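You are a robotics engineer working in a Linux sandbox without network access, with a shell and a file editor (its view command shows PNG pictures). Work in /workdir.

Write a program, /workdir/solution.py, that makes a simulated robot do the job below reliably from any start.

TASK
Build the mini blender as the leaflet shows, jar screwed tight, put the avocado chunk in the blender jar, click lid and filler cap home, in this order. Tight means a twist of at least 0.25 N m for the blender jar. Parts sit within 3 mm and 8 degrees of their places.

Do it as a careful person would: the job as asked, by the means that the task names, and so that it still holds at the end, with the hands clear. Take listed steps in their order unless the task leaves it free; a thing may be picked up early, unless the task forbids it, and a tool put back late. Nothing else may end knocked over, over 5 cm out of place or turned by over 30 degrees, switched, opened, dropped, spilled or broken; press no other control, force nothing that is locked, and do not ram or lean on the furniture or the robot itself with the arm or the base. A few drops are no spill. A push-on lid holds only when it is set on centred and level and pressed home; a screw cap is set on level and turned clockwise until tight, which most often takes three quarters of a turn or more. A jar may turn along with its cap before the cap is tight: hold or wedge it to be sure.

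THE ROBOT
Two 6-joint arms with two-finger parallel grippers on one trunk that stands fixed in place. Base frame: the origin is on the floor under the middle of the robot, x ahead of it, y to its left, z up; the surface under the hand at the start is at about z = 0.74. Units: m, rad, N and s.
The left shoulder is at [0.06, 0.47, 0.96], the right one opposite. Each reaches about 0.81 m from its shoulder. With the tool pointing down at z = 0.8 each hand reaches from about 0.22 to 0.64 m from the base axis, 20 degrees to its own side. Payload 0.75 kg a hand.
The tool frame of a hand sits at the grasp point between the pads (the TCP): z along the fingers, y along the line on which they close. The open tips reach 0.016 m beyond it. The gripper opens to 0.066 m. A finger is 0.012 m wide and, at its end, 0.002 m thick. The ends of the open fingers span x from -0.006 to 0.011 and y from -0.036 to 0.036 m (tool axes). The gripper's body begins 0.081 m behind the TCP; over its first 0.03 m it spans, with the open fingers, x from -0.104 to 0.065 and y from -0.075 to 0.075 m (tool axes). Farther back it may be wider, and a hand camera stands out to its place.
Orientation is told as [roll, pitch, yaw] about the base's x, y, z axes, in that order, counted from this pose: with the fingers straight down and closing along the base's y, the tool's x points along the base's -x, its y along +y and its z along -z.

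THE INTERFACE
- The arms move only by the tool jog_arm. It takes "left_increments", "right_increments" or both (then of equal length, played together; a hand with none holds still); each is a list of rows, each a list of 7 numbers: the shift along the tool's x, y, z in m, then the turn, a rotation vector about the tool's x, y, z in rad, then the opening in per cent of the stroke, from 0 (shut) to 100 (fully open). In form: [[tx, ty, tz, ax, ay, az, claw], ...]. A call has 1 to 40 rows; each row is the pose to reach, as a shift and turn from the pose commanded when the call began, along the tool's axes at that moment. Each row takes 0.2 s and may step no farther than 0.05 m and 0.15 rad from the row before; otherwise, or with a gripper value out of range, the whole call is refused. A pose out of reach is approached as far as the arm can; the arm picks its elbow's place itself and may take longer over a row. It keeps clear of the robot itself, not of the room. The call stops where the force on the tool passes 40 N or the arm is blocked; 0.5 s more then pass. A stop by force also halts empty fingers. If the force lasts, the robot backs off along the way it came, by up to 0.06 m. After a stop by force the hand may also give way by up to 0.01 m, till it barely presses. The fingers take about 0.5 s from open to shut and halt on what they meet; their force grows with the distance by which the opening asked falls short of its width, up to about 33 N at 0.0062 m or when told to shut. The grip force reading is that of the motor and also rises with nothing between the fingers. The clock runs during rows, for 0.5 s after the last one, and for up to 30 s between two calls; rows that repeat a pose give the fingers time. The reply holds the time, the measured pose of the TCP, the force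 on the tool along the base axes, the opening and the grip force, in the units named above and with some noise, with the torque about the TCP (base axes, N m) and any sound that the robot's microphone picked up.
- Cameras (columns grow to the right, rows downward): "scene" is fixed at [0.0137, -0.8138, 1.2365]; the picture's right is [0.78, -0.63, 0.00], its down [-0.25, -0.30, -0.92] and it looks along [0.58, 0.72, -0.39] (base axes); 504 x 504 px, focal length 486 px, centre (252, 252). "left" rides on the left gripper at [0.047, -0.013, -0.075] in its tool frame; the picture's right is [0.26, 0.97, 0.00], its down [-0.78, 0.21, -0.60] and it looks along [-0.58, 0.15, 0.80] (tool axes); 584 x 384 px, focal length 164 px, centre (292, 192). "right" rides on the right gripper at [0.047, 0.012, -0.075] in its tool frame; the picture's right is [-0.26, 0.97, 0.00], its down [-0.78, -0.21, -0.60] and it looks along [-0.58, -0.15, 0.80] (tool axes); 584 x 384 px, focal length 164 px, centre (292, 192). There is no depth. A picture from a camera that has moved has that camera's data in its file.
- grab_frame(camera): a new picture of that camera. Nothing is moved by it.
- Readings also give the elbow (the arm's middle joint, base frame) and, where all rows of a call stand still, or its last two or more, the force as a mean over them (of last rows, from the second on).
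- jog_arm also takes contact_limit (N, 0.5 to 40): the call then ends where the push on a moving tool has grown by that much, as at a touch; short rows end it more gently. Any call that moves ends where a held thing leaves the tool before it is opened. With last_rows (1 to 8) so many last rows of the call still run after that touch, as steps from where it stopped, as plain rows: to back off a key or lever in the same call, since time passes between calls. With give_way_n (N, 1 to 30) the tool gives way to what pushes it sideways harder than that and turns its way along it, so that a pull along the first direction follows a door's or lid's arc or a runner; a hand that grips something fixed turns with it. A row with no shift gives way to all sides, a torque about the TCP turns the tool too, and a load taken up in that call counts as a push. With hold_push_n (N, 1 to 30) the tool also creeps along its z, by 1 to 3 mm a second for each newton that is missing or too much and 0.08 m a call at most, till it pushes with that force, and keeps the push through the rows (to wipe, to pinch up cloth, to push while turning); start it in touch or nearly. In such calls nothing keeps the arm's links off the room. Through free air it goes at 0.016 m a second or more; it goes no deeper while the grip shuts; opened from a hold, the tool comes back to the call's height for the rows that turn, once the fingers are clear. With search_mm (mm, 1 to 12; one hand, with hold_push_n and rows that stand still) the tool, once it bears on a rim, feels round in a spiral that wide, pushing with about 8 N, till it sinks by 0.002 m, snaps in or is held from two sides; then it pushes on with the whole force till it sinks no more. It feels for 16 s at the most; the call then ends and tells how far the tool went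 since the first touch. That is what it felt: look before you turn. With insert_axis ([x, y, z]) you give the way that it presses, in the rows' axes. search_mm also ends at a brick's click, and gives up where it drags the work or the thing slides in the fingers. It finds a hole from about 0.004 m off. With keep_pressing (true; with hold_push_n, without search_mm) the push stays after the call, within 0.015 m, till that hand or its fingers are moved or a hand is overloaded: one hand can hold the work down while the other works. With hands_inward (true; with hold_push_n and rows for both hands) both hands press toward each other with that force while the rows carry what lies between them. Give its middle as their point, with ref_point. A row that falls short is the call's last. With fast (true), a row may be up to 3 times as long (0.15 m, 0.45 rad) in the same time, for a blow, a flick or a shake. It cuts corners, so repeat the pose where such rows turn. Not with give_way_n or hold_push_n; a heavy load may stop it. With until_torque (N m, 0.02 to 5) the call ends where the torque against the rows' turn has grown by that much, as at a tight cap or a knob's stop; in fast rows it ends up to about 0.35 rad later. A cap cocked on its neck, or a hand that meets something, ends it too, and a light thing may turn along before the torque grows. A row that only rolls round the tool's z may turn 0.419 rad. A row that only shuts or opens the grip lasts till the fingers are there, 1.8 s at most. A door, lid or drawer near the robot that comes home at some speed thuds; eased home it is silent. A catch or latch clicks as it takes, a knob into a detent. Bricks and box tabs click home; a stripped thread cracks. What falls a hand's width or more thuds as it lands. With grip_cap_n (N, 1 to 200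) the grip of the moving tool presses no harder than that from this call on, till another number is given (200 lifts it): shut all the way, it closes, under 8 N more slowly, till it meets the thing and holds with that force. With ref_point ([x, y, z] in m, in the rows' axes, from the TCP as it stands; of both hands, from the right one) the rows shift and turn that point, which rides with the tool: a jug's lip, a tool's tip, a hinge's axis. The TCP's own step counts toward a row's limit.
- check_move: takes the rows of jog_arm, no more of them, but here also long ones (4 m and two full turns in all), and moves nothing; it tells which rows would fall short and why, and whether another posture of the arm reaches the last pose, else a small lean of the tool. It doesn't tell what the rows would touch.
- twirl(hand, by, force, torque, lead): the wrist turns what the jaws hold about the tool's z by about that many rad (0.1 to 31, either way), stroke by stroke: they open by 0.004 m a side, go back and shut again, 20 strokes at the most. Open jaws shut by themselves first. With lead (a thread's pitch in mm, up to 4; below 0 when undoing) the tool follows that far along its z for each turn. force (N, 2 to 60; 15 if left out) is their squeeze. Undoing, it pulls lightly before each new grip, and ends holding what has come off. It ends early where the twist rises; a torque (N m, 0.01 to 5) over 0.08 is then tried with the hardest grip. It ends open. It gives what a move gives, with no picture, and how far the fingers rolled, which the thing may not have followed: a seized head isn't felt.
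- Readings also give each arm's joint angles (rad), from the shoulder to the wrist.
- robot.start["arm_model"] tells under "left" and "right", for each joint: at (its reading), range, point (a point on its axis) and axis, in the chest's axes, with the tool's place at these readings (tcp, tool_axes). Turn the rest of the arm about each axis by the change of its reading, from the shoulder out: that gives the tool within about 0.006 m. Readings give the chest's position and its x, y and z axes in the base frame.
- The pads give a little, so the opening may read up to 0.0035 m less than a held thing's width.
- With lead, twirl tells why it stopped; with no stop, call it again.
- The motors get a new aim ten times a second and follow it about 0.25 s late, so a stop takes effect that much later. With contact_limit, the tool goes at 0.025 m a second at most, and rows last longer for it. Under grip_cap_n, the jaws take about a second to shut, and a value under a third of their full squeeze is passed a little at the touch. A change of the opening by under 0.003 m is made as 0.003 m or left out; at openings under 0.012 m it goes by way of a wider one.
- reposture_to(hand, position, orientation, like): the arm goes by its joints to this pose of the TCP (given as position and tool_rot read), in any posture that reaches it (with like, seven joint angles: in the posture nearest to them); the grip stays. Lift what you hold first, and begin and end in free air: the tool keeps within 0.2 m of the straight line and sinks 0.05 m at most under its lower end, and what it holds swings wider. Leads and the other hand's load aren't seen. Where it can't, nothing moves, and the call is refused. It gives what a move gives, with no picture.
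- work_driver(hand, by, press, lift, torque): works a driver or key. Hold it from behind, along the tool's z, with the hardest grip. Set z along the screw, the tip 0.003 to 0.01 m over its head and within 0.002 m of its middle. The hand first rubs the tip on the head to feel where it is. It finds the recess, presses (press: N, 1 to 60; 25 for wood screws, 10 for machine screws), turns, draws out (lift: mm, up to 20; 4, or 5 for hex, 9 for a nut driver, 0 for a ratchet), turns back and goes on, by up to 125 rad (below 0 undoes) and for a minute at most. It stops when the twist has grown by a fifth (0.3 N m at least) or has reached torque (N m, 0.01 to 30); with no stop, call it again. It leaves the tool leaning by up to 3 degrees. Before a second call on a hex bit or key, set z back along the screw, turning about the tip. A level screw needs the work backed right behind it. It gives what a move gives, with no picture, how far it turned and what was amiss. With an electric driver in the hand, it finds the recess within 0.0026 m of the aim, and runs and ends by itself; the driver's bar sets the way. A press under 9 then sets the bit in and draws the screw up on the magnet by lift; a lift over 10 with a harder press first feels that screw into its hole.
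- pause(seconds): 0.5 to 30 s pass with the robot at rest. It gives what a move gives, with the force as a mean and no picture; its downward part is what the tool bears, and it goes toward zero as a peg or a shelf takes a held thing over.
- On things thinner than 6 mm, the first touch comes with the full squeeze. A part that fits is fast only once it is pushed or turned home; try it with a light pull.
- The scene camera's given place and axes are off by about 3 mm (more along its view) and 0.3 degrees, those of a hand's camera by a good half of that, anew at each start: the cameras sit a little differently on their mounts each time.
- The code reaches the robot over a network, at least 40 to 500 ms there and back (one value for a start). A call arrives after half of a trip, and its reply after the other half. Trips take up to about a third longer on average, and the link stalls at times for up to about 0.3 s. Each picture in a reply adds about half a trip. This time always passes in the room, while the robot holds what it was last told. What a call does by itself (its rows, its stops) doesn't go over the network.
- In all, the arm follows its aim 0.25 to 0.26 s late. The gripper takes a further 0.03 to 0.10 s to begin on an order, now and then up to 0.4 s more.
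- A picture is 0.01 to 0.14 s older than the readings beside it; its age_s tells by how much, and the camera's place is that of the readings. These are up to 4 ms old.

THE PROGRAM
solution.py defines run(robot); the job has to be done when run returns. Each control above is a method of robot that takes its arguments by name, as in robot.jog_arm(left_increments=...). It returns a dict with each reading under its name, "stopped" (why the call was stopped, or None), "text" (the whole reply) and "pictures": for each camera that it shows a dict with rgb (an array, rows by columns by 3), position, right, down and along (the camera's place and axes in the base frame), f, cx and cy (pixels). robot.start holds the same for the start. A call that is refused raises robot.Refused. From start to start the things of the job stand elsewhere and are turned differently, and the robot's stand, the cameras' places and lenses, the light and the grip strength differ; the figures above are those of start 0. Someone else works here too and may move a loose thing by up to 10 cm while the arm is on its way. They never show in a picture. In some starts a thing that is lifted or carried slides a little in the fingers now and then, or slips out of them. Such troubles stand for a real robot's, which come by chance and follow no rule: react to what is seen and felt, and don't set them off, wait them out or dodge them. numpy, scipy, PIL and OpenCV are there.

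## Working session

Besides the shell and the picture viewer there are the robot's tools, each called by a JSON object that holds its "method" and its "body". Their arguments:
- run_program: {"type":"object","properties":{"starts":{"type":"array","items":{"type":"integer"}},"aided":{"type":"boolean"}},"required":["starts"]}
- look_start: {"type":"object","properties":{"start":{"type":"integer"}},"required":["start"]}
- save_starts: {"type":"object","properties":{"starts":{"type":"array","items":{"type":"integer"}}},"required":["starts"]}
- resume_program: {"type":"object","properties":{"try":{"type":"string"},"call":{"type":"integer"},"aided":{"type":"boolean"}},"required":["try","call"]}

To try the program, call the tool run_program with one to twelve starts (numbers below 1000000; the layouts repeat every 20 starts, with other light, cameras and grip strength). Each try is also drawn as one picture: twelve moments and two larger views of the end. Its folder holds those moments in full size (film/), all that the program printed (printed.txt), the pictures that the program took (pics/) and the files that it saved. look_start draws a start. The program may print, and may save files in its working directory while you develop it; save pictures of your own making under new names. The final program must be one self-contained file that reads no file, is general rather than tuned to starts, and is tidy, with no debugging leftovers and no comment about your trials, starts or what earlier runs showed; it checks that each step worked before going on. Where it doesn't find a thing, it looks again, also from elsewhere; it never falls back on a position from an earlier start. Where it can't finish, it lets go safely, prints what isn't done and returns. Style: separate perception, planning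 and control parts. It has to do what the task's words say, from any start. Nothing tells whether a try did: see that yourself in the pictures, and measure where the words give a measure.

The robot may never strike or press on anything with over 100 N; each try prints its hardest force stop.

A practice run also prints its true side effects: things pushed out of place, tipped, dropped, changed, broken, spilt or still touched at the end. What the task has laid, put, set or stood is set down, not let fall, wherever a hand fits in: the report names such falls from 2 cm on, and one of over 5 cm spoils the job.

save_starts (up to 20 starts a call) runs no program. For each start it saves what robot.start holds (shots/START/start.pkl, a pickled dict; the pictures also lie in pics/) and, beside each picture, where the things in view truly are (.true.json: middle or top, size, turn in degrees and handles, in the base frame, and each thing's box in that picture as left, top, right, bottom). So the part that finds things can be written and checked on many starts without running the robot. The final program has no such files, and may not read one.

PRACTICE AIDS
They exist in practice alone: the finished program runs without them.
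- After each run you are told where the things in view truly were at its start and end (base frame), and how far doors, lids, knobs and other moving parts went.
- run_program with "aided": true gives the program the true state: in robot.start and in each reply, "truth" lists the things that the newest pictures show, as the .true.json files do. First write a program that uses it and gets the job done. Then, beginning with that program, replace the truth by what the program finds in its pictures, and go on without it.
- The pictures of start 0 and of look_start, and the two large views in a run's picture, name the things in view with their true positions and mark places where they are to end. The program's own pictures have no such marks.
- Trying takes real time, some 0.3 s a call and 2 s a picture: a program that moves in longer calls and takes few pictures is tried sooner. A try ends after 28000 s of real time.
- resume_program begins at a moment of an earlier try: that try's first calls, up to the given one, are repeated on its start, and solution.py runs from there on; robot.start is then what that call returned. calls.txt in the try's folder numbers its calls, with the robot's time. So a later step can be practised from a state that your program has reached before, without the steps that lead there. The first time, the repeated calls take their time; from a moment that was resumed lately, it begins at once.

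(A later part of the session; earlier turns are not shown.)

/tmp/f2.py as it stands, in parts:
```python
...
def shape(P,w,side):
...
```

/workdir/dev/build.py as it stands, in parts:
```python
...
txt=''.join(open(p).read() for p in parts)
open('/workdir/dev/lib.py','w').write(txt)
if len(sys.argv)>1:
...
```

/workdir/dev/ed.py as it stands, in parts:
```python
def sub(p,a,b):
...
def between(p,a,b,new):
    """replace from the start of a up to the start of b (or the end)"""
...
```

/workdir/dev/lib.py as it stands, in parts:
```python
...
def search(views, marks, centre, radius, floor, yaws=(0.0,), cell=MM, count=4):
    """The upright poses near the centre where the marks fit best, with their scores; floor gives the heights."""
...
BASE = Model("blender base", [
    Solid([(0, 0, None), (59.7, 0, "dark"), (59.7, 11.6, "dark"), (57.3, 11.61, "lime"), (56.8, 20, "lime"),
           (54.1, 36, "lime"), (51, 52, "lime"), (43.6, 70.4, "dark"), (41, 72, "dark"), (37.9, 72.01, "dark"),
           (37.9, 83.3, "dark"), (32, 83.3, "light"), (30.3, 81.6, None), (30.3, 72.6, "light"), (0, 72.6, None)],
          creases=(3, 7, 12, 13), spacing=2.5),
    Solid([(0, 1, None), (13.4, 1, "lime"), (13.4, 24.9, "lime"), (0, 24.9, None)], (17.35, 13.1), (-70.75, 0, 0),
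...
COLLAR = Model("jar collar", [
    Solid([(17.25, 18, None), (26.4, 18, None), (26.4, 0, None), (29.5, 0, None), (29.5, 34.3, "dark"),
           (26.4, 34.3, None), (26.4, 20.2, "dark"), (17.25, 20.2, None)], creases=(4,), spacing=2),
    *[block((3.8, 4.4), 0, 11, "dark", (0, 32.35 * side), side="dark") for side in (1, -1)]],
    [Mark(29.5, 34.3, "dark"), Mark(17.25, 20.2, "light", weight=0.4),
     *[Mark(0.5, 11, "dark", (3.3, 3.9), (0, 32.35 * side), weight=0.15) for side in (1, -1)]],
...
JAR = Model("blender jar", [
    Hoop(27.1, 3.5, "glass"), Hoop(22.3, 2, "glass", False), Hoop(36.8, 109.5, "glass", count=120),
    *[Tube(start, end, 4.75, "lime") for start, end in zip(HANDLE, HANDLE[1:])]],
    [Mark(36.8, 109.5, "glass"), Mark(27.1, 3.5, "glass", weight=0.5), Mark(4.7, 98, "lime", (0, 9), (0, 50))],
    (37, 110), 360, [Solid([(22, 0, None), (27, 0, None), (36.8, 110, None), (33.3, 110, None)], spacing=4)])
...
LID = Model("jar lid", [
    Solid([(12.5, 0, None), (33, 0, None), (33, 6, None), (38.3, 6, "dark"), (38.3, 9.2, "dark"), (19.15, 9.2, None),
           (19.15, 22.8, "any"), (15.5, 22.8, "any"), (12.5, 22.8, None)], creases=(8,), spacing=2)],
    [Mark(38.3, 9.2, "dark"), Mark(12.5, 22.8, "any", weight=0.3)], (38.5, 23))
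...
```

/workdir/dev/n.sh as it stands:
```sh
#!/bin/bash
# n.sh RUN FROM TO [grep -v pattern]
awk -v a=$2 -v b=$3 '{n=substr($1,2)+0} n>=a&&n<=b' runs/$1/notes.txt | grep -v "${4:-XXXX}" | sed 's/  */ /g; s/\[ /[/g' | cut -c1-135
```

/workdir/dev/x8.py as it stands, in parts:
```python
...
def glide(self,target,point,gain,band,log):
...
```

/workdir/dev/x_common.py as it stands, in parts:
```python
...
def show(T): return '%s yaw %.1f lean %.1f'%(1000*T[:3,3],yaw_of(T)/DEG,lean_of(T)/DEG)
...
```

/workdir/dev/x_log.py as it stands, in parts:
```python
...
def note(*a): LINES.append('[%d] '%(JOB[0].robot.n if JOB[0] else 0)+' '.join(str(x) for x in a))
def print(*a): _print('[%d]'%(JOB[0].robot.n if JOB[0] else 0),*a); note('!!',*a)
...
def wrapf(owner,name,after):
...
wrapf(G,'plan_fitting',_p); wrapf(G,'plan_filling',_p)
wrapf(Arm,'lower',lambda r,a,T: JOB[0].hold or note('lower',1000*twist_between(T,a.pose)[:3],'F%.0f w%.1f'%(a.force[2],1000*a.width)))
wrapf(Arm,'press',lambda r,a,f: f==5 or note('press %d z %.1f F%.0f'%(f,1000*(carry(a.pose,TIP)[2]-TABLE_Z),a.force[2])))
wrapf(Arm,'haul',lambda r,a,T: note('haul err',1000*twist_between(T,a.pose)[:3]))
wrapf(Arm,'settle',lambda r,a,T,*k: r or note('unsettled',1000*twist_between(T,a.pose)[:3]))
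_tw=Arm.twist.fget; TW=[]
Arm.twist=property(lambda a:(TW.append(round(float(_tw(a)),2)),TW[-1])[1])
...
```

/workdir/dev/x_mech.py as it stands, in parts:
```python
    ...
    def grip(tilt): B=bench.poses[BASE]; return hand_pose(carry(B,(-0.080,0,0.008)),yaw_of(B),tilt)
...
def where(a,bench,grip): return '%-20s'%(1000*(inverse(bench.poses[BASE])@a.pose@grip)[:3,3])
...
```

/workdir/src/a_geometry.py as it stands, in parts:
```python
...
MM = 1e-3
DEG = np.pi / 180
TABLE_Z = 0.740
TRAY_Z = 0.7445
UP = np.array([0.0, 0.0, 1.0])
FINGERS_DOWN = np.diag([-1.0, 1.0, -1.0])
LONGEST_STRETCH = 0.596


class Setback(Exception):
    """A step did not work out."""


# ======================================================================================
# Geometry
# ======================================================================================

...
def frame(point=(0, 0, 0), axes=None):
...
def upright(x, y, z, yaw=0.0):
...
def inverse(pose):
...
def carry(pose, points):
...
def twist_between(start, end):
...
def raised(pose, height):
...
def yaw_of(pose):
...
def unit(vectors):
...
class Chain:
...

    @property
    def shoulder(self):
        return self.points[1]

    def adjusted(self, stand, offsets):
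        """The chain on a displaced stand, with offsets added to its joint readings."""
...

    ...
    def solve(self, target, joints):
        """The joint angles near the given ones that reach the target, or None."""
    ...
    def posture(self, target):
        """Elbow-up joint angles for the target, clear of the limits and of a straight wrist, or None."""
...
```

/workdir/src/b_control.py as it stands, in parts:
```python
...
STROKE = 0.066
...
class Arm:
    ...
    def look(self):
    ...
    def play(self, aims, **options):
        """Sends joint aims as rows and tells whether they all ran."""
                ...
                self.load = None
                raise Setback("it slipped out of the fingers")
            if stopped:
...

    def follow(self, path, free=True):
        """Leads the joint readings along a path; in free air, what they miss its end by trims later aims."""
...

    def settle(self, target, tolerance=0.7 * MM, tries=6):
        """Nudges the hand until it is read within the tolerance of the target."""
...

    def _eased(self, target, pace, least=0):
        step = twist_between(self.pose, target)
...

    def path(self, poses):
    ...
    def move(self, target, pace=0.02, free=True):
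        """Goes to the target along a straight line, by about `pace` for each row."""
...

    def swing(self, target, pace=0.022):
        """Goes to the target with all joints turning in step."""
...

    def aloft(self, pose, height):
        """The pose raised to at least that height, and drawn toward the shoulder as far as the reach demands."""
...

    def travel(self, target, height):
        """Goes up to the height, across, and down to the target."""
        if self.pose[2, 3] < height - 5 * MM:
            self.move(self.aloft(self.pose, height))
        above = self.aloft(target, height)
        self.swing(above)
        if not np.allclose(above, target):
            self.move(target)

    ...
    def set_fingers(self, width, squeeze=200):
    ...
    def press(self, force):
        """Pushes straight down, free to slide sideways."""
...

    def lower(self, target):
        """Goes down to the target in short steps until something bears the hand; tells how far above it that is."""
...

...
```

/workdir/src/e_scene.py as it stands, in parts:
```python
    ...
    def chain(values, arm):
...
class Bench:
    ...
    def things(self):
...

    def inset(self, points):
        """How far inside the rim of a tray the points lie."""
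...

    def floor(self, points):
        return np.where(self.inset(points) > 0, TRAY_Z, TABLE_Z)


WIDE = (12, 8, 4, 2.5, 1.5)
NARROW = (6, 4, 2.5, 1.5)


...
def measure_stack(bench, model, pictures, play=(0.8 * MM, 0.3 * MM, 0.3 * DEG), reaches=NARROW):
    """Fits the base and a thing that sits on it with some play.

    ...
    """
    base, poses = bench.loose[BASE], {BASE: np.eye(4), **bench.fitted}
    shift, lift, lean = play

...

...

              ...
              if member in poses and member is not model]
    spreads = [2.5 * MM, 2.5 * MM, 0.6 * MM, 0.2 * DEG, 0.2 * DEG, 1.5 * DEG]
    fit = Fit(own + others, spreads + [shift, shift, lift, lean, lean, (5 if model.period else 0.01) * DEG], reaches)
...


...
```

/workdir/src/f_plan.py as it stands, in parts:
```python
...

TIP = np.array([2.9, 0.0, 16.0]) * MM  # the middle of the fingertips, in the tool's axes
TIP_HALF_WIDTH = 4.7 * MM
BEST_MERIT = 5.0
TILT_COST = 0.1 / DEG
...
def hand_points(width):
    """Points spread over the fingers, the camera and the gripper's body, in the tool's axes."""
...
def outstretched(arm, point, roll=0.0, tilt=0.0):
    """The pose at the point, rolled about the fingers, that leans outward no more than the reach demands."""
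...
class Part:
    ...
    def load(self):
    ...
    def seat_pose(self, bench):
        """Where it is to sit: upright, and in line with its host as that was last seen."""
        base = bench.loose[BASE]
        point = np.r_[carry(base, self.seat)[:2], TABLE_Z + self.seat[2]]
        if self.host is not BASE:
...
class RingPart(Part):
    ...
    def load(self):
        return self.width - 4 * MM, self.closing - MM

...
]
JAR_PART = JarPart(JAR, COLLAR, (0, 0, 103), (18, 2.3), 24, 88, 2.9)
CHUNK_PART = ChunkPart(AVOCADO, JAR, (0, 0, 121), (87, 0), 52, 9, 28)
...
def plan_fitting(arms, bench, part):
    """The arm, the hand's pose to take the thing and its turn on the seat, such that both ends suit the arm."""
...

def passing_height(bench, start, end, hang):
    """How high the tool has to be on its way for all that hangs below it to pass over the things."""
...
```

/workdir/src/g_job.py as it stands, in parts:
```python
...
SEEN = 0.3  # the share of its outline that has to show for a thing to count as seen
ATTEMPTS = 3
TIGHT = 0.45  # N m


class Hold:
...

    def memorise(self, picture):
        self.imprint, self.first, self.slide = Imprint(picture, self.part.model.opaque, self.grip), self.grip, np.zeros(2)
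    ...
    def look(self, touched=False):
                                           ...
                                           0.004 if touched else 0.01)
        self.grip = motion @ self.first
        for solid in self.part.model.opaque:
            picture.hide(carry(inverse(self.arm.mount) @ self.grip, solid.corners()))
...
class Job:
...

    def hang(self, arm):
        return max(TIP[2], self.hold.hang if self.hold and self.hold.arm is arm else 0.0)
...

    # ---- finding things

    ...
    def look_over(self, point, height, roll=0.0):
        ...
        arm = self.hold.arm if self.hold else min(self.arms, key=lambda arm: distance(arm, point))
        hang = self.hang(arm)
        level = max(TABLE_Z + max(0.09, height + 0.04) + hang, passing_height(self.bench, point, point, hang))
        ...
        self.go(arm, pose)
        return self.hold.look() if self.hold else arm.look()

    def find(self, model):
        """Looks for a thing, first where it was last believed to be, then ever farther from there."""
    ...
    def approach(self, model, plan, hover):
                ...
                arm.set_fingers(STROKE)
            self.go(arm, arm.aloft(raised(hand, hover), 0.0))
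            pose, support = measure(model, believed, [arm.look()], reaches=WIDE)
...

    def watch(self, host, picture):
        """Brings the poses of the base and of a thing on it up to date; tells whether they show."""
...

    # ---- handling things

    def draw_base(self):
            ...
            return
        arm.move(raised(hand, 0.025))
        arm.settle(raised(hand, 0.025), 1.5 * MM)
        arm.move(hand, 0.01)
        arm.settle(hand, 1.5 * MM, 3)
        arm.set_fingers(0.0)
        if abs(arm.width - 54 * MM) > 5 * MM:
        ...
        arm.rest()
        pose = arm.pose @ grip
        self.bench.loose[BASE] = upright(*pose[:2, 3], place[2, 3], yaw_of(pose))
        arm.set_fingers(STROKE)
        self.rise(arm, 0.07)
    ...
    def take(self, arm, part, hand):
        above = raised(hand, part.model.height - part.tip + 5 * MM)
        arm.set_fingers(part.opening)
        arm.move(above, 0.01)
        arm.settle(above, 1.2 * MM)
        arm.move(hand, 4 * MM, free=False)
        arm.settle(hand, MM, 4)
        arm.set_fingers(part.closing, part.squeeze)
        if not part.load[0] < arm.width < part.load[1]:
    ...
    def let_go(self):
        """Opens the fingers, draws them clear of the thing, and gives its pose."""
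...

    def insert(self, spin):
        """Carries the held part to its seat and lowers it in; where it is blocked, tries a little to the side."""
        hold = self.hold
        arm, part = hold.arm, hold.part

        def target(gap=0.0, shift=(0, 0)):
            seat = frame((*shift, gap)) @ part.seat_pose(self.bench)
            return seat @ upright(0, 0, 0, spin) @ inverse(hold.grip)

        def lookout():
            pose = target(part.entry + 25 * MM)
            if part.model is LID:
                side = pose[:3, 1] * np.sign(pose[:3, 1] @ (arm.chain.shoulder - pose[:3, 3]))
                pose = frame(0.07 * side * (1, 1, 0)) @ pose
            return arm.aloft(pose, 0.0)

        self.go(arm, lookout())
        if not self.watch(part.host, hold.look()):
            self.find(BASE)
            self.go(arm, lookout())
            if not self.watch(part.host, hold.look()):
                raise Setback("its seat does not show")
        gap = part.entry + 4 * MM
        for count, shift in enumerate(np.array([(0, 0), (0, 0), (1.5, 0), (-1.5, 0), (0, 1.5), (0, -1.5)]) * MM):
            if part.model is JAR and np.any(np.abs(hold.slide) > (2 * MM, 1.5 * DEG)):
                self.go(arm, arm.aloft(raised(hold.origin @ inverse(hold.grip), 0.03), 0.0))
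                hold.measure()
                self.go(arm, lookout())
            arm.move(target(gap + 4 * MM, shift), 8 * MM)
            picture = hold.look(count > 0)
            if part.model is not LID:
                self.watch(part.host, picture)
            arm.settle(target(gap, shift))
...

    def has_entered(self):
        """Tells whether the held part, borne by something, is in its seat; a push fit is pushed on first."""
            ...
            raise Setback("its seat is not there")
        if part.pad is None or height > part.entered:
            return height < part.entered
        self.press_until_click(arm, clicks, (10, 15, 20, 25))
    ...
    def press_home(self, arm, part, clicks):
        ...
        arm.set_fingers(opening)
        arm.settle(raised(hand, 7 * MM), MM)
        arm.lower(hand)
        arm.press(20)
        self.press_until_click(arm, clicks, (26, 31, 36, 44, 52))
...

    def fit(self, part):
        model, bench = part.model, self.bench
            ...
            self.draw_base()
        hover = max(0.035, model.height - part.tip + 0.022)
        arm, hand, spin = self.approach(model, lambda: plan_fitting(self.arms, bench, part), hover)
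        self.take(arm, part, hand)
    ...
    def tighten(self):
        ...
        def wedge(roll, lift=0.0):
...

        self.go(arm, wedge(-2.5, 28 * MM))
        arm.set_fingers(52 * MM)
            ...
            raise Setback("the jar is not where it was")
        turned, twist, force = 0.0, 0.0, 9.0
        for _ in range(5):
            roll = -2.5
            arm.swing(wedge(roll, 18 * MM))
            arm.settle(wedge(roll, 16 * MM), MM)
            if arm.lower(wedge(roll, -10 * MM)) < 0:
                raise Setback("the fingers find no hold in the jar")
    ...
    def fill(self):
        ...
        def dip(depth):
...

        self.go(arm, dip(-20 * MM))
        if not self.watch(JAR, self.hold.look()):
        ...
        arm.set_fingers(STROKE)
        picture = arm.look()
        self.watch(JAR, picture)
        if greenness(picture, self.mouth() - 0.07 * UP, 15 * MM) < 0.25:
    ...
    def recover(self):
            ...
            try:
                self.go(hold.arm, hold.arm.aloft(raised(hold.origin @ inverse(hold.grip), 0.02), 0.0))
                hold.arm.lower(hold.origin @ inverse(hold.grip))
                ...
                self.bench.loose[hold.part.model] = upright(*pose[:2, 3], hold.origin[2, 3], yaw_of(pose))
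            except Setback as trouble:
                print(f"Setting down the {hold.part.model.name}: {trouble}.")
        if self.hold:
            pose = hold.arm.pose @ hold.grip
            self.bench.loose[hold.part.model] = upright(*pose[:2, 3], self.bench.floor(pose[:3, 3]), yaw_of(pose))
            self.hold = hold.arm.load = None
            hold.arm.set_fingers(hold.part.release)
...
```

```bash
cd /workdir && cp -r src /tmp/src_028 && mkdir -p backup && cp -r src backup/src_028 && cat > /tmp/e1.py <<'EOF'
import sys; sys.path.insert(0,'/workdir/dev')
from ed import *
sub('src/a_geometry.py','''    """A step did not work out."""
''','''    """A step did not work out."""


class Slip(Setback):
    """A thing has left the fingers."""
''')
sub('src/a_geometry.py','''LONGEST_STRETCH = 0.596
''','''LONGEST_STRETCH = 0.596
TIP = np.array([2.9, 0.0, 16.0]) * MM  # the middle of the fingertips, in the tool's axes
TIP_HALF_WIDTH = 4.7 * MM
''')
sub('src/f_plan.py','''TIP = np.array([2.9, 0.0, 16.0]) * MM  # the middle of the fingertips, in the tool's axes
TIP_HALF_WIDTH = 4.7 * MM
''','')
B='src/b_control.py'
sub(B,'raise Setback("it slipped out of the fingers")','raise Slip("it slipped out of the fingers")')
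between(B,'    def settle(self','    def _eased','')
between(B,'    def swing(self','    def aloft','''    def arc(self, target, pace=0.022):
        """The poses on the way to the target when all joints turn in step."""
        goal = self.chain.posture(target)
        if goal is None:
            raise Setback("a pose is out of reach")
        step = goal - self.joints
        shares = self._eased(target, pace, np.abs(step).max() / (4 * pace))
        return [self.chain.pose(self.joints + share * step) for share in shares]

    def swing(self, target, height=0.0):
        """Goes to the target along the arc, but nowhere below the height."""
        self.follow(self.path([self.aloft(pose, height) for pose in self.arc(target)]))

''')
sub(B,'    def aloft(self, pose, height):','    def aloft(self, pose, height=0.0):')
sub(B,'''        if self.pose[2, 3] < height - 5 * MM:
            self.move(self.aloft(self.pose, height))
        above = self.aloft(target, height)
        self.swing(above)
''','''        if self.pose[2, 3] < height - 3 * MM:
            self.move(self.aloft(self.pose, height))
        above = self.aloft(target, height)
        self.swing(above, height)
''')
between(B,'    def lower(self','    @property\n    def clockwise','''    def glide(self, target, height, point=TIP):
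        """Comes down on the target from that height in short steps, which steer a point given in the tool's axes.

        It ends early where something bears the hand, and tells how far above the target that is.
        """
        self.move(self.aloft(raised(target, height + 8 * MM)), 8 * MM)
        self.move(raised(target, height), 8 * MM, free=False)
        outward = unit((target[:3, 3] - self.chain.shoulder) * (1, 1, 0))
        across, last_way = np.cross(UP, outward), 0
        for _ in range(int(height / (2 * MM)) + 5):
            error = carry(target, point) - carry(self.pose, point)
            if error[2] > -0.7 * MM or self.force[2] > 6:
                break
            step, aside = np.clip(-error[2], 1.5 * MM, 3.5 * MM), error @ across
            way = np.sign(aside) * (abs(aside) > 0.4 * MM)
            shift = np.clip(0.5 * error @ outward, -0.3 * step, 0.3 * step) * outward - step * UP
            shift += (0.5 * aside * abs(way) + 0.7 * MM * (way - last_way)) * across
            last_way, aim = way, self.told.solve(frame(shift) @ self.told.pose(self.aim), self.aim)
            if aim is None or not self.play([aim] * 2):
                break
        return self.pose[2, 3] - target[2, 3]

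    def lower(self, target, height, point=TIP):
        """Glides down until something bears the hand, and lets it sink in; tells how far above the target that is."""
        self.glide(raised(target, -2 * MM), height + 2 * MM, point)
        for _ in range(4):
            level = self.pose[2, 3]
            self.press(5)
            if level - self.pose[2, 3] < 0.5 * MM:
                break
        return self.pose[2, 3] - target[2, 3]

''')
E='src/e_scene.py'
sub(E,'''    def inset(self, points):''','''    def tops(self, points, margin):
        """How high the things reach within the margin of each point; a small one might stand anywhere."""
        tops = np.full(points.shape[:-1], TRAY_Z + COLLAR.height)
        for model, pose in self.things().items():
            for solid in model.body:
                corners = carry(pose, solid.corners())
                centre, radius = cv2.minEnclosingCircle(np.float32(corners[:, :2] / MM))
                near = np.linalg.norm(points[..., :2] / MM - centre, axis=-1) < radius + margin / MM
                tops[near] = np.maximum(tops[near], corners[:, 2].max())
        return tops

    def inset(self, points):''')
sub(E,'''    def floor(self, points):
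        return np.where(self.inset(points) > 0, TRAY_Z, TABLE_Z)
''','''    def floor(self, points):
        return np.where(self.inset(points) > 0, TRAY_Z, TABLE_Z)

    def standing(self, pose):
        """The pose set upright on what is below it."""
        return upright(*pose[:2, 3], self.floor(pose[:3, 3]), yaw_of(pose))
''')
sub(E,'base, poses = bench.loose[BASE], {BASE','base, poses = bench.standing(bench.loose[BASE]), {BASE')
sub(E,'spreads = [2.5 * MM, 2.5 * MM, 0.6 * MM,','spreads = [2.5 * MM, 2.5 * MM, MM,')
F='src/f_plan.py'
sub(F,'point = np.r_[carry(base, self.seat)[:2], TABLE_Z + self.seat[2]]','point = np.r_[carry(base, self.seat)[:2], base[2, 3] + self.seat[2]]')
sub(F,'self.closing - MM','self.closing - 0.4 * MM')
sub(F,'(0, 0, 103), (18, 2.3), 24, 88, 2.9)','(0, 0, 103), (5, 3.3), 24, 88, 2.9)')
between(F,'def passing_height(',None,'''def passing_heights(bench, poses, points, margin):
    """How high the tool has to be at each of the poses for the points in its axes to pass over the things."""
    spots = np.array([carry(pose, points) for pose in poses])
    return np.array(poses)[:, 2, 3] + (bench.tops(spots, margin) - spots[..., 2]).max(1) + 12 * MM
''')
G='src/g_job.py'
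sub(G,'TIGHT = 0.45  # N m\n','''TIGHT = 0.45  # N m
PROBES = np.array([(0, 0), (0, 0), (1.8, 0), (-1.8, 0), (0, 1.8), (0, -1.8), (0, 0)]) * MM  # shifts to try on a seat
''')
between(G,'''    @property
    def hang(self):''','    def memorise','''    @property
    def has_slid(self):
        return np.abs(self.slide) @ (1 / MM, 0.7 / DEG) > 2.6

''')
sub(G,'''        self.grip = motion @ self.first
        for solid''','''        if self.part.model is not JAR:
            self.grip = motion @ self.first
        for solid''')
between(G,'    def hang(self, arm):','    # ---- finding things','''    def passing_heights(self, arm, poses):
        """An empty hand gives the things a wide berth; what is carried stays low."""
        if self.hold is None:
            return passing_heights(self.bench, poses, hand_points(arm.width), 0.08) + 15 * MM
        points = np.vstack([hand_points(arm.width), carry(self.hold.grip, self.hold.part.model.corners)])
        return passing_heights(self.bench, poses, points, 0.025)

    def park(self, arm):
        self.go(arm, frame(arm.chain.shoulder + (0.27, 0, 0.02), FINGERS_DOWN), 0.95)
        self.busy = None

    def go(self, arm, target, height=0.0):
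        if self.busy not in (None, arm):
            self.park(self.busy)
        self.busy = arm
        poses = arm.arc(target, 8 * MM)
        heights = self.passing_heights(arm, poses)
        steep = np.argmax(heights > heights[0] + 15 * MM)
        if self.hold and steep and np.linalg.norm(twist_between(arm.pose, poses[steep - 1])[:2]) > 0.03:
            low = heights[:steep].max()
            arm.travel(arm.aloft(raised(poses[steep - 1], low - poses[steep - 1][2, 3])), low)
            heights = heights[steep:]
        arm.travel(target, max(height, heights.max()))

    def rise(self, arm, height):
        arm.move(arm.aloft(raised(arm.pose, height)), 8 * MM)

''')
between(G,'        hang = self.hang(arm)','        return self.hold.look() if self.hold','''        pose = outstretched(arm, np.r_[point[:2], TABLE_Z + max(0.106, height + 0.056)], roll)
        if pose is not None:
            pose = outstretched(arm, np.r_[point[:2], max(pose[2, 3], *self.passing_heights(arm, [pose]))], roll)
        if pose is None:
            return None
        self.go(arm, pose)
''')
between(G,'    def watch(self','    # ---- handling things','''    def watch(self, host, picture, slack=0.0):
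        """Brings the poses of the base and of a thing on it up to date, if they differ by more than the slack.

        Tells whether they show.
        """
        base, pose, support, _ = measure_stack(self.bench, host, [picture], reaches=(8, 5, 3, 2, 1.5))
        if support > SEEN and np.linalg.norm(base[:2, 3] - self.bench.loose[BASE][:2, 3]) >= slack:
            self.bench.loose[BASE], self.bench.sitting[host] = base, pose
        return support > SEEN

    def sight_seat(self, arm, host, lookout, slack=0.0):
        """Measures a host on the base from a lookout, which is a function of where the base is."""
        for _ in range(3):
            planned = lookout()
            self.go(arm, planned)
            if not self.watch(host, self.hold.look() if self.hold else arm.look(), slack):
                self.find(BASE)
            elif np.linalg.norm(lookout()[:3, 3] - planned[:3, 3]) < 9 * MM:
                return
        raise Setback(f"the {host.name} does not show")

''')
sub(G,'''        arm.move(raised(hand, 0.025))
        arm.settle(raised(hand, 0.025), 1.5 * MM)
        arm.move(hand, 0.01)
        arm.settle(hand, 1.5 * MM, 3)
''','''        arm.glide(hand, 0.028)
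''')
sub(G,'''        pose = arm.pose @ grip
        self.bench.loose[BASE] = upright(*pose[:2, 3], place[2, 3], yaw_of(pose))
''','''        self.bench.loose[BASE] = self.bench.standing(arm.pose @ grip)
''')
between(G,'        above = raised(hand, part.model.height','        arm.set_fingers(part.closing','''        arm.set_fingers(part.opening)
        if arm.glide(hand, part.model.height - part.tip + 8 * MM) > 4 * MM:
            raise Setback("something is in the fingers' way")
''')
between(G,'    def insert(self','    def has_entered','''    def insert(self, spin):
        """Carries the held part to its seat and lowers it in; where it is blocked, tries a little to the side."""
        hold = self.hold
        arm, part = hold.arm, hold.part

        def target(shift=(0, 0)):
            return frame((*shift, 0)) @ part.seat_pose(self.bench) @ upright(0, 0, 0, spin) @ inverse(hold.grip)

        def lookout():
            pose = raised(target(), part.entry + 22 * MM)
            if part.model is LID:
                side = pose[:3, 1] * np.sign(pose[:3, 1] @ (arm.chain.shoulder - pose[:3, 3]))
                pose = frame(0.07 * side * (1, 1, 0)) @ pose
            return arm.aloft(pose)

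        self.sight_seat(arm, part.host, lookout, 3 * MM if part.model is JAR else 0.0)
        if part.model is JAR and hold.has_slid:
            raise Setback("it slid in the fingers")
        for count, shift in enumerate(PROBES):
            if count and part.model not in (JAR, LID):
                arm.move(lookout(), 8 * MM)
                self.watch(part.host, hold.look(touched=True))
            try:
                arm.lower(target(shift), part.entry + 9 * MM, hold.grip[:3, 3])
                if self.has_entered():
                    return
            except Slip:
                return
        if part.model is not JAR:  # its thread may have caught, so it is never carried off again
            raise Setback("it does not go in")

''')
sub(G,'''        if part.pad is None or height > part.entered:
''','''        if part.model is JAR and hold.has_slid:
            return True
        if part.pad is None or height > part.entered:
''')
sub(G,'''        arm.settle(raised(hand, 7 * MM), MM)
        arm.lower(hand)
''','''        arm.lower(hand, 12 * MM)
''')
sub(G,'''        hover = max(0.035, model.height - part.tip + 0.022)
''','''        if model is JAR:
            self.preview(part)
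        hover = max(0.035, model.height - part.tip + 0.022)
''')
sub(G,'''    def fit(self, part):''','''    def preview(self, part):
        """Measures a seat with the empty hand from where it will fit the part, whose glass would bend the view."""
        if part.model not in self.bench.loose:
            self.find(part.model)
        arm, hand, spin = plan_fitting(self.arms, self.bench, part)
        hand = upright(0, 0, 10 * MM, spin) @ inverse(self.bench.loose[part.model]) @ hand
        if arm.width < STROKE - 3 * MM:
            arm.set_fingers(STROKE)
        self.sight_seat(arm, part.host, lambda: arm.aloft(part.seat_pose(self.bench) @ hand))

    def fit(self, part):''')
between(G,'        self.go(arm, wedge(-2.5, 28 * MM))','        turned, twist, force','''        self.sight_seat(arm, JAR, lambda: arm.aloft(wedge(-2.5, 28 * MM)))
        arm.set_fingers(52 * MM)
''')
sub(G,'''            arm.swing(wedge(roll, 18 * MM))
            arm.settle(wedge(roll, 16 * MM), MM)
            if arm.lower(wedge(roll, -10 * MM)) < 0:''','''            arm.swing(arm.aloft(wedge(roll, 24 * MM)))
            if arm.lower(wedge(roll, -10 * MM), 28 * MM) < 0:''')
between(G,'        self.go(arm, dip(-20 * MM))','        picture = arm.look()\n        self.watch(JAR, picture)','''        self.sight_seat(arm, JAR, lambda: dip(-20 * MM))
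        width, depth = arm.width, 28 * MM
        try:
            depth -= arm.glide(dip(depth), depth + 10 * MM)
        except Slip:
            depth = 0.0
        self.hold = arm.load = None
        while depth > 0 and arm.width > width - 6 * MM:
            arm.set_fingers(width + 6 * MM, part.squeeze)
            arm.set_fingers(width - 10 * MM, part.squeeze)
            depth -= 7 * MM
            arm.move(dip(depth), 6 * MM, free=False)
        arm.move(dip(-20 * MM), 6 * MM, free=False)
        arm.set_fingers(STROKE)
''')
between(G,'                self.go(hold.arm, hold.arm.aloft(raised(hold.origin','            except Setback as trouble:\n                print(f"Setting','''                hand = hold.origin @ inverse(hold.grip)
                self.go(hold.arm, hold.arm.aloft(raised(hand, 0.03)))
                hold.arm.lower(hand, 15 * MM)
                self.bench.loose[hold.part.model] = self.bench.standing(self.let_go())
''')
sub(G,'''            pose = hold.arm.pose @ hold.grip
            self.bench.loose[hold.part.model] = upright(*pose[:2, 3], self.bench.floor(pose[:3, 3]), yaw_of(pose))
''','''            self.bench.loose[hold.part.model] = self.bench.standing(hold.pose)
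''')
sub(G,'self.go(arm, arm.aloft(raised(hand, hover), 0.0))','self.go(arm, arm.aloft(raised(hand, hover)))')
X='dev/x_log.py'
sub(X,"wrapf(Arm,'lower',lambda r,a,T: JOB[0].hold or note('lower',1000*twist_between(T,a.pose)[:3],'F%.0f w%.1f'%(a.force[2],1000*a.width)))","wrapf(Arm,'glide',lambda r,a,T,h,p=TIP: note('glide',1000*(carry(a.pose,p)-carry(T,p)),'F%.0f w%.1f'%(a.force[2],1000*a.width)))")
sub(X,"""wrapf(Arm,'settle',lambda r,a,T,*k: r or note('unsettled',1000*twist_between(T,a.pose)[:3]))
""","")
EOF
python3 /tmp/e1.py && python3 dev/build.py dev/x_log.py dev/x_aid.py && python3 -c "
import sys; sys.path.insert(0,'dev'); import lib" && grep -n "settle(\|passing_height(\|\.hang" src/*; grep -h "slide #" runs/028_start9/notes.txt runs/028_start18/notes.txt | cut -c1-90; python3 - <<'EOF'
import pickle
L=pickle.load(open('/workdir/runs/028_start9/log.pkl','rb'))
t=L['pics'][64]['truth']
for k in t:
    if 'jar' in k: print(k,t[k])
EOF
```

```text
[208] slide #45 [4. 0.] w13.4 err [2.4 0.5 0.3] tilt 0/0
[210] slide #46 [4. 0.] w13.4 err [1.9 0.4 0.3] tilt 0/0
[228] slide #47 [2. 0.] w13.4 err [2.1 0.1 0.8] tilt 1/0
[357] slide #68 [-0.5  2. ] w2.7 err [1.  1.2 2.1] 1 tilt 1/1
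[365] slide #70 [0. 7.] w2.2 err [-9.4 -0.9  5.4] -4 tilt 7/1
[377] slide #71 [-6. 11.] w2.4 err [-9.1 -2.3  8.4] -5 tilt 4/5
[391] slide #74 [-2.  1.] w2.2 err [-7.3 -2.4 10.9] -4 tilt 1/8
[399] slide #76 [-1.5  2. ] w2.2 err [-7.7 -2.3  9.2] -5 tilt 1/8
[415] slide #79 [-3.  3.] w2.2 err [-9.8 -3.3 12.5] -5 tilt 3/8
[464] slide #88 [-1.5  0. ] w2.7 err [0.6 0.8 0.9] 1 tilt 0/1
jar collar {'name': 'jar collar', 'centre': [0.374, 0.001, 0.829], 'size': [0.074, 0.059, 0.035], 'yaw': -88.0, 'tilt': 0, 'foot_top_z': [0.812, 0.847]}
blender jar {'name': 'blender jar', 'centre': [0.377, 0.015, 0.938], 'size': [0.104, 0.072, 0.11], 'yaw': -104.0, 'tilt': 1, 'foot_top_z': [0.882, 0.994]}
jar lid {'name': 'jar lid', 'centre': [0.364, -0.243, 0.755], 'size': [0.077, 0.077, 0.023], 'yaw': -84.0, 'tilt': 0, 'foot_top_z': [0.744, 0.767]}
```

```bash
cd /workdir && python3 - <<'EOF'
import json,glob
t=json.load(open(sorted(glob.glob('shots/0/pics/*scene.true.json'))[0]))
print(type(t)); 
for x in (t if isinstance(t,list) else t.get('things',t)):
    if 'jar' in x['name'] or 'top' in x['name']: print(x)
EOF
```

```text
<class 'dict'>
{'name': 'jar collar', 'centre': [0.45, 0.147, 0.762], 'size': [0.074, 0.059, 0.035], 'yaw': -30.0, 'tilt': 0, 'foot_top_z': [0.744, 0.78], 'box': [122, 255, 155, 279]}
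{'name': 'blender jar', 'centre': [0.491, -0.255, 0.799], 'size': [0.104, 0.072, 0.11], 'yaw': -91.0, 'tilt': 0, 'foot_top_z': [0.744, 0.854], 'box': [244, 282, 291, 355]}
{'name': 'blender jar', 'top': [0.491, -0.27, 0.759], 'size': [0.048, 0.048], 'yaw': 89.0}
{'name': 'jar lid', 'centre': [0.396, -0.274, 0.755], 'size': [0.077, 0.077, 0.023], 'yaw': -91.0, 'tilt': 0, 'foot_top_z': [0.744, 0.767], 'box': [202, 350, 249, 381]}
```

{"method": "run_program", "body": {"starts": [2,4,7,18], "aided": true}}

```text
start 2: the program ran to its end; ended at 1037 s after 621 calls; force stops 0; side effects: none; picture: runs/032_start2/film.png
truly, at the start (base frame, m): jar collar middle [0.4, 0.097, 0.762], turned -30.0 degrees; spindle plate middle [0.495, 0.202, 0.758], turned -70.0 degrees; sealing ring middle [0.487, 0.095, 0.748], turned -90.0 degrees; drive coupling middle [0.32, 0.087, 0.751], turned -90.0 degrees; speed knob middle [0.357, 0.296, 0.748], turned 0.0 degrees; blunt beater middle [0.378, 0.223, 0.753], turned -179.0 degrees; blender jar middle [0.457, -0.323, 0.799], turned -96.0 degrees; avocado chunk middle [0.332, -0.224, 0.757], turned 109.0 degrees; blender jar top [0.455, -0.338, 0.759], turned 84.0 degrees; jar lid middle [0.36, -0.334, 0.755], turned -96.0 degrees; filler cap middle [0.28, -0.336, 0.754], turned -96.0 degrees; mini blender base middle [0.445, -0.078, 0.782], turned -90.0 degrees; blue drying tray middle [0.405, 0.147, 0.747], turned -90.0 degrees; pink drying tray middle [0.385, -0.286, 0.746], turned -96.0 degrees
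truly, at the end (base frame, m): jar collar middle [0.361, -0.038, 0.829], turned -94.0 degrees; spindle plate middle [0.361, -0.038, 0.84], turned -95.0 degrees; sealing ring middle [0.361, -0.038, 0.835], turned -122.0 degrees; speed knob middle [0.282, -0.032, 0.774], turned -94.0 degrees; blunt beater middle [0.361, -0.038, 0.853], turned 169.0 degrees; blender jar middle [0.375, -0.033, 0.893], turned -161.0 degrees; avocado chunk middle [0.362, -0.036, 0.874], turned 88.0 degrees; blender jar top [0.361, -0.038, 0.853], turned 19.0 degrees; jar lid middle [0.361, -0.038, 0.953], turned -63.0 degrees; filler cap middle [0.361, -0.038, 0.968], turned -79.0 degrees; pink drying tray middle [0.385, -0.286, 0.746], turned -96.0 degrees; hair towel middle [0.602, -0.561, 0.761], its own corners [[0.678, -0.485, 0.743], [0.61, -0.542, 0.743], [0.463, -0.507, 0.778], [0.566, -0.684, 0.746]], 28% lying open; blue drying tray middle [0.405, 0.147, 0.747], turned -90.0 degrees; brush cushion middle [0.483, -0.797, 0.746], turned -5.0 degrees
[621] The job is done.

start 4: the program ran to its end; ended at 998 s after 634 calls; force stops 0; side effects: none; picture: runs/032_start4/film.png
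truly, at the start (base frame, m): jar collar middle [0.4, 0.147, 0.762], turned -30.0 degrees; spindle plate middle [0.495, 0.252, 0.758], turned -70.0 degrees; sealing ring middle [0.487, 0.145, 0.748], turned -90.0 degrees; drive coupling middle [0.32, 0.137, 0.751], turned -90.0 degrees; speed knob middle [0.406, 0.264, 0.753], turned -17.0 degrees; blunt beater middle [0.322, 0.199, 0.752], turned -174.0 degrees; blender jar middle [0.448, -0.262, 0.799], turned -92.0 degrees; avocado chunk middle [0.317, -0.17, 0.757], turned 113.0 degrees; blender jar top [0.447, -0.277, 0.759], turned 88.0 degrees; jar lid middle [0.352, -0.278, 0.755], turned -92.0 degrees; filler cap middle [0.272, -0.285, 0.754], turned -92.0 degrees; mini blender base middle [0.445, -0.028, 0.782], turned -90.0 degrees; blue drying tray middle [0.405, 0.197, 0.747], turned -90.0 degrees; pink drying tray middle [0.374, -0.229, 0.746], turned -92.0 degrees; yellow t-shirt middle [0.621, 0.233, 0.771], its own corners (two of the hem, then the upper outer ends) [[0.701, 0.237, 0.741], [0.629, 0.229, 0.741], [0.573, 0.331, 0.741], [0.677, 0.156, 0.741]], the middle of its top edge [0.538, 0.256, 0.746], 21% lying open
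truly, at the end (base frame, m): jar collar middle [0.367, -0.011, 0.829], turned -92.0 degrees; spindle plate middle [0.368, -0.011, 0.84], turned -102.0 degrees; sealing ring middle [0.367, -0.011, 0.835], turned -103.0 degrees; speed knob middle [0.288, -0.01, 0.774], turned -91.0 degrees; blunt beater middle [0.368, -0.011, 0.853], turned -176.0 degrees; blender jar middle [0.382, -0.009, 0.893], turned -173.0 degrees; avocado chunk middle [0.367, -0.008, 0.875], turned 84.0 degrees; blender jar top [0.367, -0.011, 0.853], turned 7.0 degrees; jar lid middle [0.367, -0.011, 0.953], turned -76.0 degrees; filler cap middle [0.367, -0.011, 0.968], turned -61.0 degrees; pink drying tray middle [0.374, -0.229, 0.746], turned -92.0 degrees; hair towel middle [0.602, -0.511, 0.761], its own corners [[0.678, -0.435, 0.743], [0.61, -0.492, 0.743], [0.463, -0.457, 0.778], [0.566, -0.634, 0.746]], 28% lying open; blue drying tray middle [0.405, 0.197, 0.747], turned -90.0 degrees; brush cushion middle [0.483, -0.747, 0.746], turned -5.0 degrees; yellow t-shirt middle [0.621, 0.233, 0.771], its own corners (two of the hem, then the upper outer ends) [[0.701, 0.237, 0.741], [0.629, 0.229, 0.741], [0.573, 0.331, 0.741], [0.677, 0.156, 0.741]], the middle of its top edge [0.538, 0.256, 0.746], 21% lying open
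[634] The job is done.

start 7: the program ran to its end; ended at 940 s after 626 calls; force stops 0; side effects: none; picture: runs/032_start7/film.png
truly, at the start (base frame, m): jar collar middle [0.4, 0.097, 0.762], turned -30.0 degrees; spindle plate middle [0.495, 0.202, 0.758], turned -70.0 degrees; sealing ring middle [0.487, 0.095, 0.748], turned -90.0 degrees; drive coupling middle [0.32, 0.087, 0.751], turned -90.0 degrees; speed knob middle [0.334, 0.243, 0.752], turned -11.0 degrees; blunt beater middle [0.27, 0.292, 0.748], turned 162.0 degrees; blender jar middle [0.482, -0.32, 0.799], turned -82.0 degrees; avocado chunk middle [0.336, -0.254, 0.757], turned 123.0 degrees; blender jar top [0.484, -0.335, 0.759], turned 98.0 degrees; jar lid middle [0.391, -0.354, 0.755], turned -82.0 degrees; filler cap middle [0.313, -0.375, 0.754], turned -82.0 degrees; pink drying tray middle [0.403, -0.301, 0.746], turned -82.0 degrees; blue drying tray middle [0.405, 0.147, 0.747], turned -90.0 degrees; mini blender base middle [0.445, -0.078, 0.782], turned -90.0 degrees
truly, at the end (base frame, m): jar collar middle [0.364, -0.038, 0.829], turned -92.0 degrees; spindle plate middle [0.365, -0.037, 0.84], turned -93.0 degrees; sealing ring middle [0.365, -0.038, 0.835], turned -104.0 degrees; speed knob middle [0.286, -0.034, 0.774], turned -93.0 degrees; blunt beater middle [0.365, -0.037, 0.853], turned 106.0 degrees; blender jar middle [0.376, -0.029, 0.893], turned -144.0 degrees; avocado chunk middle [0.353, -0.033, 0.872], turned 83.0 degrees; blender jar top [0.364, -0.038, 0.853], turned 36.0 degrees; jar lid middle [0.364, -0.038, 0.953], turned -49.0 degrees; filler cap middle [0.364, -0.038, 0.968], turned -47.0 degrees; pink drying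 tray middle [0.403, -0.301, 0.746], turned -82.0 degrees; hair towel middle [0.602, -0.561, 0.761], its own corners [[0.678, -0.485, 0.743], [0.61, -0.542, 0.743], [0.463, -0.507, 0.778], [0.566, -0.684, 0.746]], 28% lying open; blue drying tray middle [0.407, 0.146, 0.747], turned -90.0 degrees; brush cushion middle [0.483, -0.797, 0.746], turned -5.0 degrees
[626] The job is done.

start 18: the program ran to its end; ended at 1078 s after 701 calls; force stops 0; side effects: none; picture: runs/032_start18/film.png
truly, at the start (base frame, m): jar collar middle [0.5, 0.247, 0.762], turned -30.0 degrees; spindle plate middle [0.595, 0.352, 0.758], turned -70.0 degrees; sealing ring middle [0.587, 0.245, 0.748], turned -90.0 degrees; drive coupling middle [0.42, 0.237, 0.751], turned -90.0 degrees; speed knob middle [0.54, 0.45, 0.748], turned 80.0 degrees; blunt beater middle [0.473, 0.378, 0.753], turned 2.0 degrees; blender jar middle [0.542, -0.16, 0.799], turned -92.0 degrees; avocado chunk middle [0.41, -0.069, 0.757], turned 113.0 degrees; blender jar top [0.541, -0.175, 0.759], turned 88.0 degrees; jar lid middle [0.446, -0.176, 0.755], turned -92.0 degrees; filler cap middle [0.366, -0.184, 0.754], turned -92.0 degrees; pink drying tray middle [0.468, -0.127, 0.746], turned -92.0 degrees; mini blender base middle [0.545, 0.072, 0.782], turned -90.0 degrees; blue drying tray middle [0.505, 0.297, 0.747], turned -90.0 degrees
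truly, at the end (base frame, m): jar collar middle [0.415, 0.059, 0.829], turned -90.0 degrees; spindle plate middle [0.415, 0.059, 0.84], turned -102.0 degrees; sealing ring middle [0.414, 0.059, 0.835], turned -116.0 degrees; speed knob middle [0.336, 0.06, 0.774], turned -89.0 degrees; blunt beater middle [0.415, 0.059, 0.853], turned -26.0 degrees; blender jar middle [0.428, 0.053, 0.893], turned 157.0 degrees; avocado chunk middle [0.422, 0.066, 0.874], turned -124.0 degrees; blender jar top [0.415, 0.059, 0.853], turned -23.0 degrees; jar lid middle [0.415, 0.059, 0.953], turned -111.0 degrees; filler cap middle [0.415, 0.059, 0.968], turned -41.0 degrees; blue drying tray middle [0.505, 0.297, 0.747], turned -90.0 degrees; brush cushion middle [0.583, -0.647, 0.746], turned -5.0 degrees; hair towel middle [0.702, -0.411, 0.761], its own corners [[0.778, -0.335, 0.743], [0.71, -0.392, 0.743], [0.563, -0.357, 0.778], [0.666, -0.534, 0.746]], 28% lying open; pink drying tray middle [0.468, -0.126, 0.746], turned -92.0 degrees
[384] Fit the blender jar: it slid in the fingers.
[701] The job is done.
```

```bash
cd /workdir; for s in 2 4 7 18; do echo "--- $s"; dev/n.sh 032_start$s 0 9999 "stack\|press \|glide\|plan\|=====\|cal\|see #\|heard" | cut -c1-110; done
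```

```text
--- 2
[47] place [368. -37.6 740. ] from [466. -77.6 740. ]
[52] place [368. -37.6 740.1] from [467.7 -77.6 740.1]
[72] haul err [-9. 3.9 -0.6]
[112] entered True [-0.1 -0.1 -0.3] err [0.7 -0.6 0.3] tilt 1/0
[167] entered True [0.9 -0.2 -1.5] err [1.5 -0.7 -0.8] 0 tilt 0/0
[216] entered True [0.1 0.1 -1.1] err [0.5 -0.6 -1. ] 0 tilt 0/0
[255] slide #40 [0. -2.] w13.4 err [1.1 -0.8 -0.5] tilt 2/0
[255] entered True [1. -1.1 -0.7] err [1.1 -0.8 -0.5] tilt 2/0
[289] entered True [0.7 0.6 -0.7] err [0.7 -0.8 0.4] tilt 0/0
[332] entered True [0.4 -0.5 -1.1] err [2.9 -3.3 -0.5] -7 tilt 1/2
[373] pinched #55 0.72 [-0.4 -2.7 0.7 1.6 -0.3 -1. ] err [1.4 0.6 1.2] 0 tilt 1/2
[387] entered True [0.8 -0.6 1.2] err [0.8 0.6 0.9] -0 tilt 0/0
[469] twists 34 [-0.01, -0.01, -0.01, 0.04, 0.04, 0.18, 0.3, 0.46] max early 0.04
[512] MOVED avocado chunk [0.361, -0.036, 0.924] -> [0.361, -0.036, 0.874] yaw 88.0 88.0 tilt 0
[517] green 0.99
[551] entered True [0.2 -0.9 1.1] err [0.9 -0.8 0.6] tilt 1/0
[599] entered True [0.7 0.1 1.5] err [1.8 0.2 1.4] tilt 1/0
[621] !! The job is done.
[621] cpu 30
--- 4
[47] place [368. -12.6 740. ] from [465.6 -27.6 740. ]
[52] place [368. -12.3 739.2] from [466.7 -27.3 739.2]
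[72] haul err [-3.3 1.7 -0.3]
[111] entered True [0.1 0.3 -0.7] err [0.3 -0.6 0.1] tilt 1/0
[165] entered True [0.6 -0.7 -0.8] err [0.8 -1. 0.1] 1 tilt 0/0
[216] entered True [0.2 -0.1 -0.5] err [0.7 -0.3 -0.1] 1 tilt 0/0
[255] entered True [0.2 -0.7 -0.1] err [0.9 0.4 -0.1] tilt 1/0
[289] entered True [0.3 0.3 -0.6] err [0.3 0.5 0.6] tilt 0/0
[329] entered True [-0. -0.5 -0.2] err [0.8 -0.8 0.7] -1 tilt 0/2
[369] pinched #55 0.74 [0.8 -0.7 0.2 0.4 -0. -2.4] err [2.8 1.6 0.6] 0 tilt 0/1
[383] entered True [2.7 0.4 0.2] err [1.8 1.3 0.6] 0 tilt 0/1
[464] twists 36 [0.01, 0.06, 0.05, 0.22, 0.32, 0.4, 0.43, 0.48] max early 0.06
[506] MOVED avocado chunk [0.366, -0.01, 0.928] -> [0.366, -0.009, 0.875] yaw 84.0 84.0 tilt 1
[511] green 0.95
[547] entered True [0.4 -0.2 0.8] err [1.4 0.4 0.3] tilt 1/0
[607] entered True [0.7 -0.1 -0.9] err [2. 1.1 -0.9] tilt 2/0
[634] !! The job is done.
[634] cpu 29
--- 7
[47] place [368. -39.9 740. ] from [463.4 -79.9 740. ]
[52] place [368. -42. 740.7] from [462.8 -82. 740.7]
[72] haul err [-9.5 4. 0.3]
[112] entered True [0.7 -0. -1.4] err [-0.7 -0.2 0.5] tilt 0/0
[166] entered True [-0.2 0.5 0.1] err [-0.9 0.5 1.6] 1 tilt 0/0
[215] entered True [0.9 -0.6 -0.9] err [-1.5 0.4 0.3] -1 tilt 0/0
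[255] entered True [0.2 -0.4 0.5] err [-2. 0.2 1.7] tilt 0/0
[289] slide #45 [0. -4.] w29.7 err [-1.6 1.7 1.7] tilt 4/3
[289] entered True [0.4 -0. 1.2] err [-1.6 1.7 1.7] tilt 4/3
[329] entered True [-0.1 0.5 -0.2] err [-1.8 1.7 1.5] 1 tilt 0/1
[372] pinched #55 0.71 [-0.4 -2.3 0.6 1.3 0.1 0.2] err [-1.3 -2.2 0.3] 0 tilt 1/2
[386] entered True [3. -1.1 0.8] err [-0.2 -2.6 2.3] 1 tilt 0/0
[469] twists 38 [0.07, 0.3, 0.37, 0.26, 0.28, 0.31, 0.37, 0.57] max early 0.3
[508] MOVED avocado chunk [0.362, -0.037, 0.925] -> [0.356, -0.039, 0.874] yaw 84.0 90.0 tilt 31
[513] green 0.69
[540] MOVED avocado chunk [0.356, -0.04, 0.874] -> [0.353, -0.032, 0.873] yaw 90.0 82.0 tilt 29
[548] entered True [0.4 -2.8 1.7] err [-0. -4.2 2.3] tilt 1/0
[601] entered True [0.3 -0.7 -0.1] err [-0.3 -3.2 1.7] tilt 1/0
[626] !! The job is done.
[626] cpu 29
--- 18
[42] MOVED jar collar [0.5, 0.247, 0.762] -> [0.481, 0.317, 0.762] yaw -30.0 -32.0 tilt 0
[47] place [418.5 62.6 740. ] from [564.5 72.6 740. ]
[51] place [418.5 62.6 739.6] from [566.2 72.6 739.6]
[73] haul err [-7. -3.3 -0.5]
[111] entered True [0.4 -0.2 -0.3] err [1.8 -1.8 0.3] tilt 0/1
[165] entered True [-0.1 -0.1 -0.7] err [0.8 -1.4 -0.3] -1 tilt 0/0
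[188] FIND jar collar
[225] entered True [-0.9 1.9 0.4] err [0.4 0.4 0.8] 2 tilt 2/0
[264] entered True [0.8 -0.7 -0.6] err [1.3 -0. -0.4] tilt 0/0
[297] entered True [-1.1 1.2 -0.6] err [1.8 -0.1 -0.3] tilt 0/1
[338] entered True [1. -0.7 -2.1] err [1.2 -1.3 -1.1] -1 tilt 0/1
[378] pinched #58 0.55 [-1.5 -1. 0.7 1.4 -0.4 1.4] err [3. 0.2 1.8] 1 tilt 1/1
[384] slide #59 [2.5 -4. ] w2.8 err [-0. 0.9 2. ] 1 tilt 0/2
[384] !! Fit the blender jar: it slid in the fingers.
[423] pinched #63 0.56 [-2.1 0.3 0.5 -0.2 -0.5 2.2] err [2.4 2. 0.9] 0 tilt 1/1
[443] slide #65 [1. -2.] w1.8 err [1.5 2.3 0.4] 1 tilt 2/2
[443] entered True [-0. 1.4 1.1] err [1.5 2.3 0.4] 1 tilt 2/2
[532] twists 34 [0.0, 0.04, 0.02, 0.03, 0.04, 0.21, 0.36, 0.47] max early 0.04
[565] MOVED avocado chunk [0.419, 0.064, 0.926] -> [0.422, 0.067, 0.875] yaw -119.0 -124.0 tilt 34
[570] green 0.61
[594] slide #75 [3. -1.] w37.7 err [1.4 -0.5 -1.9] tilt 1/2
[613] slide #76 [2. -3.] w37.7 err [1.9 0.6 -1.2] tilt 3/1
[616] entered True [0.9 -0.2 -1.3] err [1.8 -0.1 -1.9] tilt 3/0
[656] slide #80 [3. 0.] w28.2 err [2. 1.6 -1.4] tilt 0/0
[673] slide #81 [2.5 0. ] w28.2 err [3. 1.7 -1. ] tilt 2/1
[677] entered True [-0.3 -0.7 -0.8] err [3.1 0.8 -1.2] tilt 2/1
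[701] !! The job is done.
[701] cpu 38
```

```bash
cd /workdir && cat runs/032_*/notes.txt | grep glide | python3 -c "
import sys,re,numpy as np
r=[]
for l in sys.stdin:
    v=[float(x) for x in re.search(r'glide \[(.*?)\]',l).group(1).split()]; F=float(re.search(r'F(-?\d+)',l).group(1)); r.append(v+[F])
r=np.array(r); np.set_printoptions(precision=1,suppress=True)
free=r[:,3]<=6
print(len(r),free.sum(),'free',r[free].mean(0),r[free].std(0),np.abs(r[free]).max(0))
print(r[~free].mean(0),r[~free].std(0))
"; cat runs/032_*/notes.txt | grep "press [2-5]" | awk '{print $3}' | sort | uniq -c
```

```text
114 59 free [-0.6  0.3  0.7  2.2] [1.1 0.8 2.1 2. ] [4.2 2.2 9.7 6. ]
[ 0.5 -0.   3.7  8.9] [0.7 0.7 2.3 1.8]
     35 20
      6 25
```

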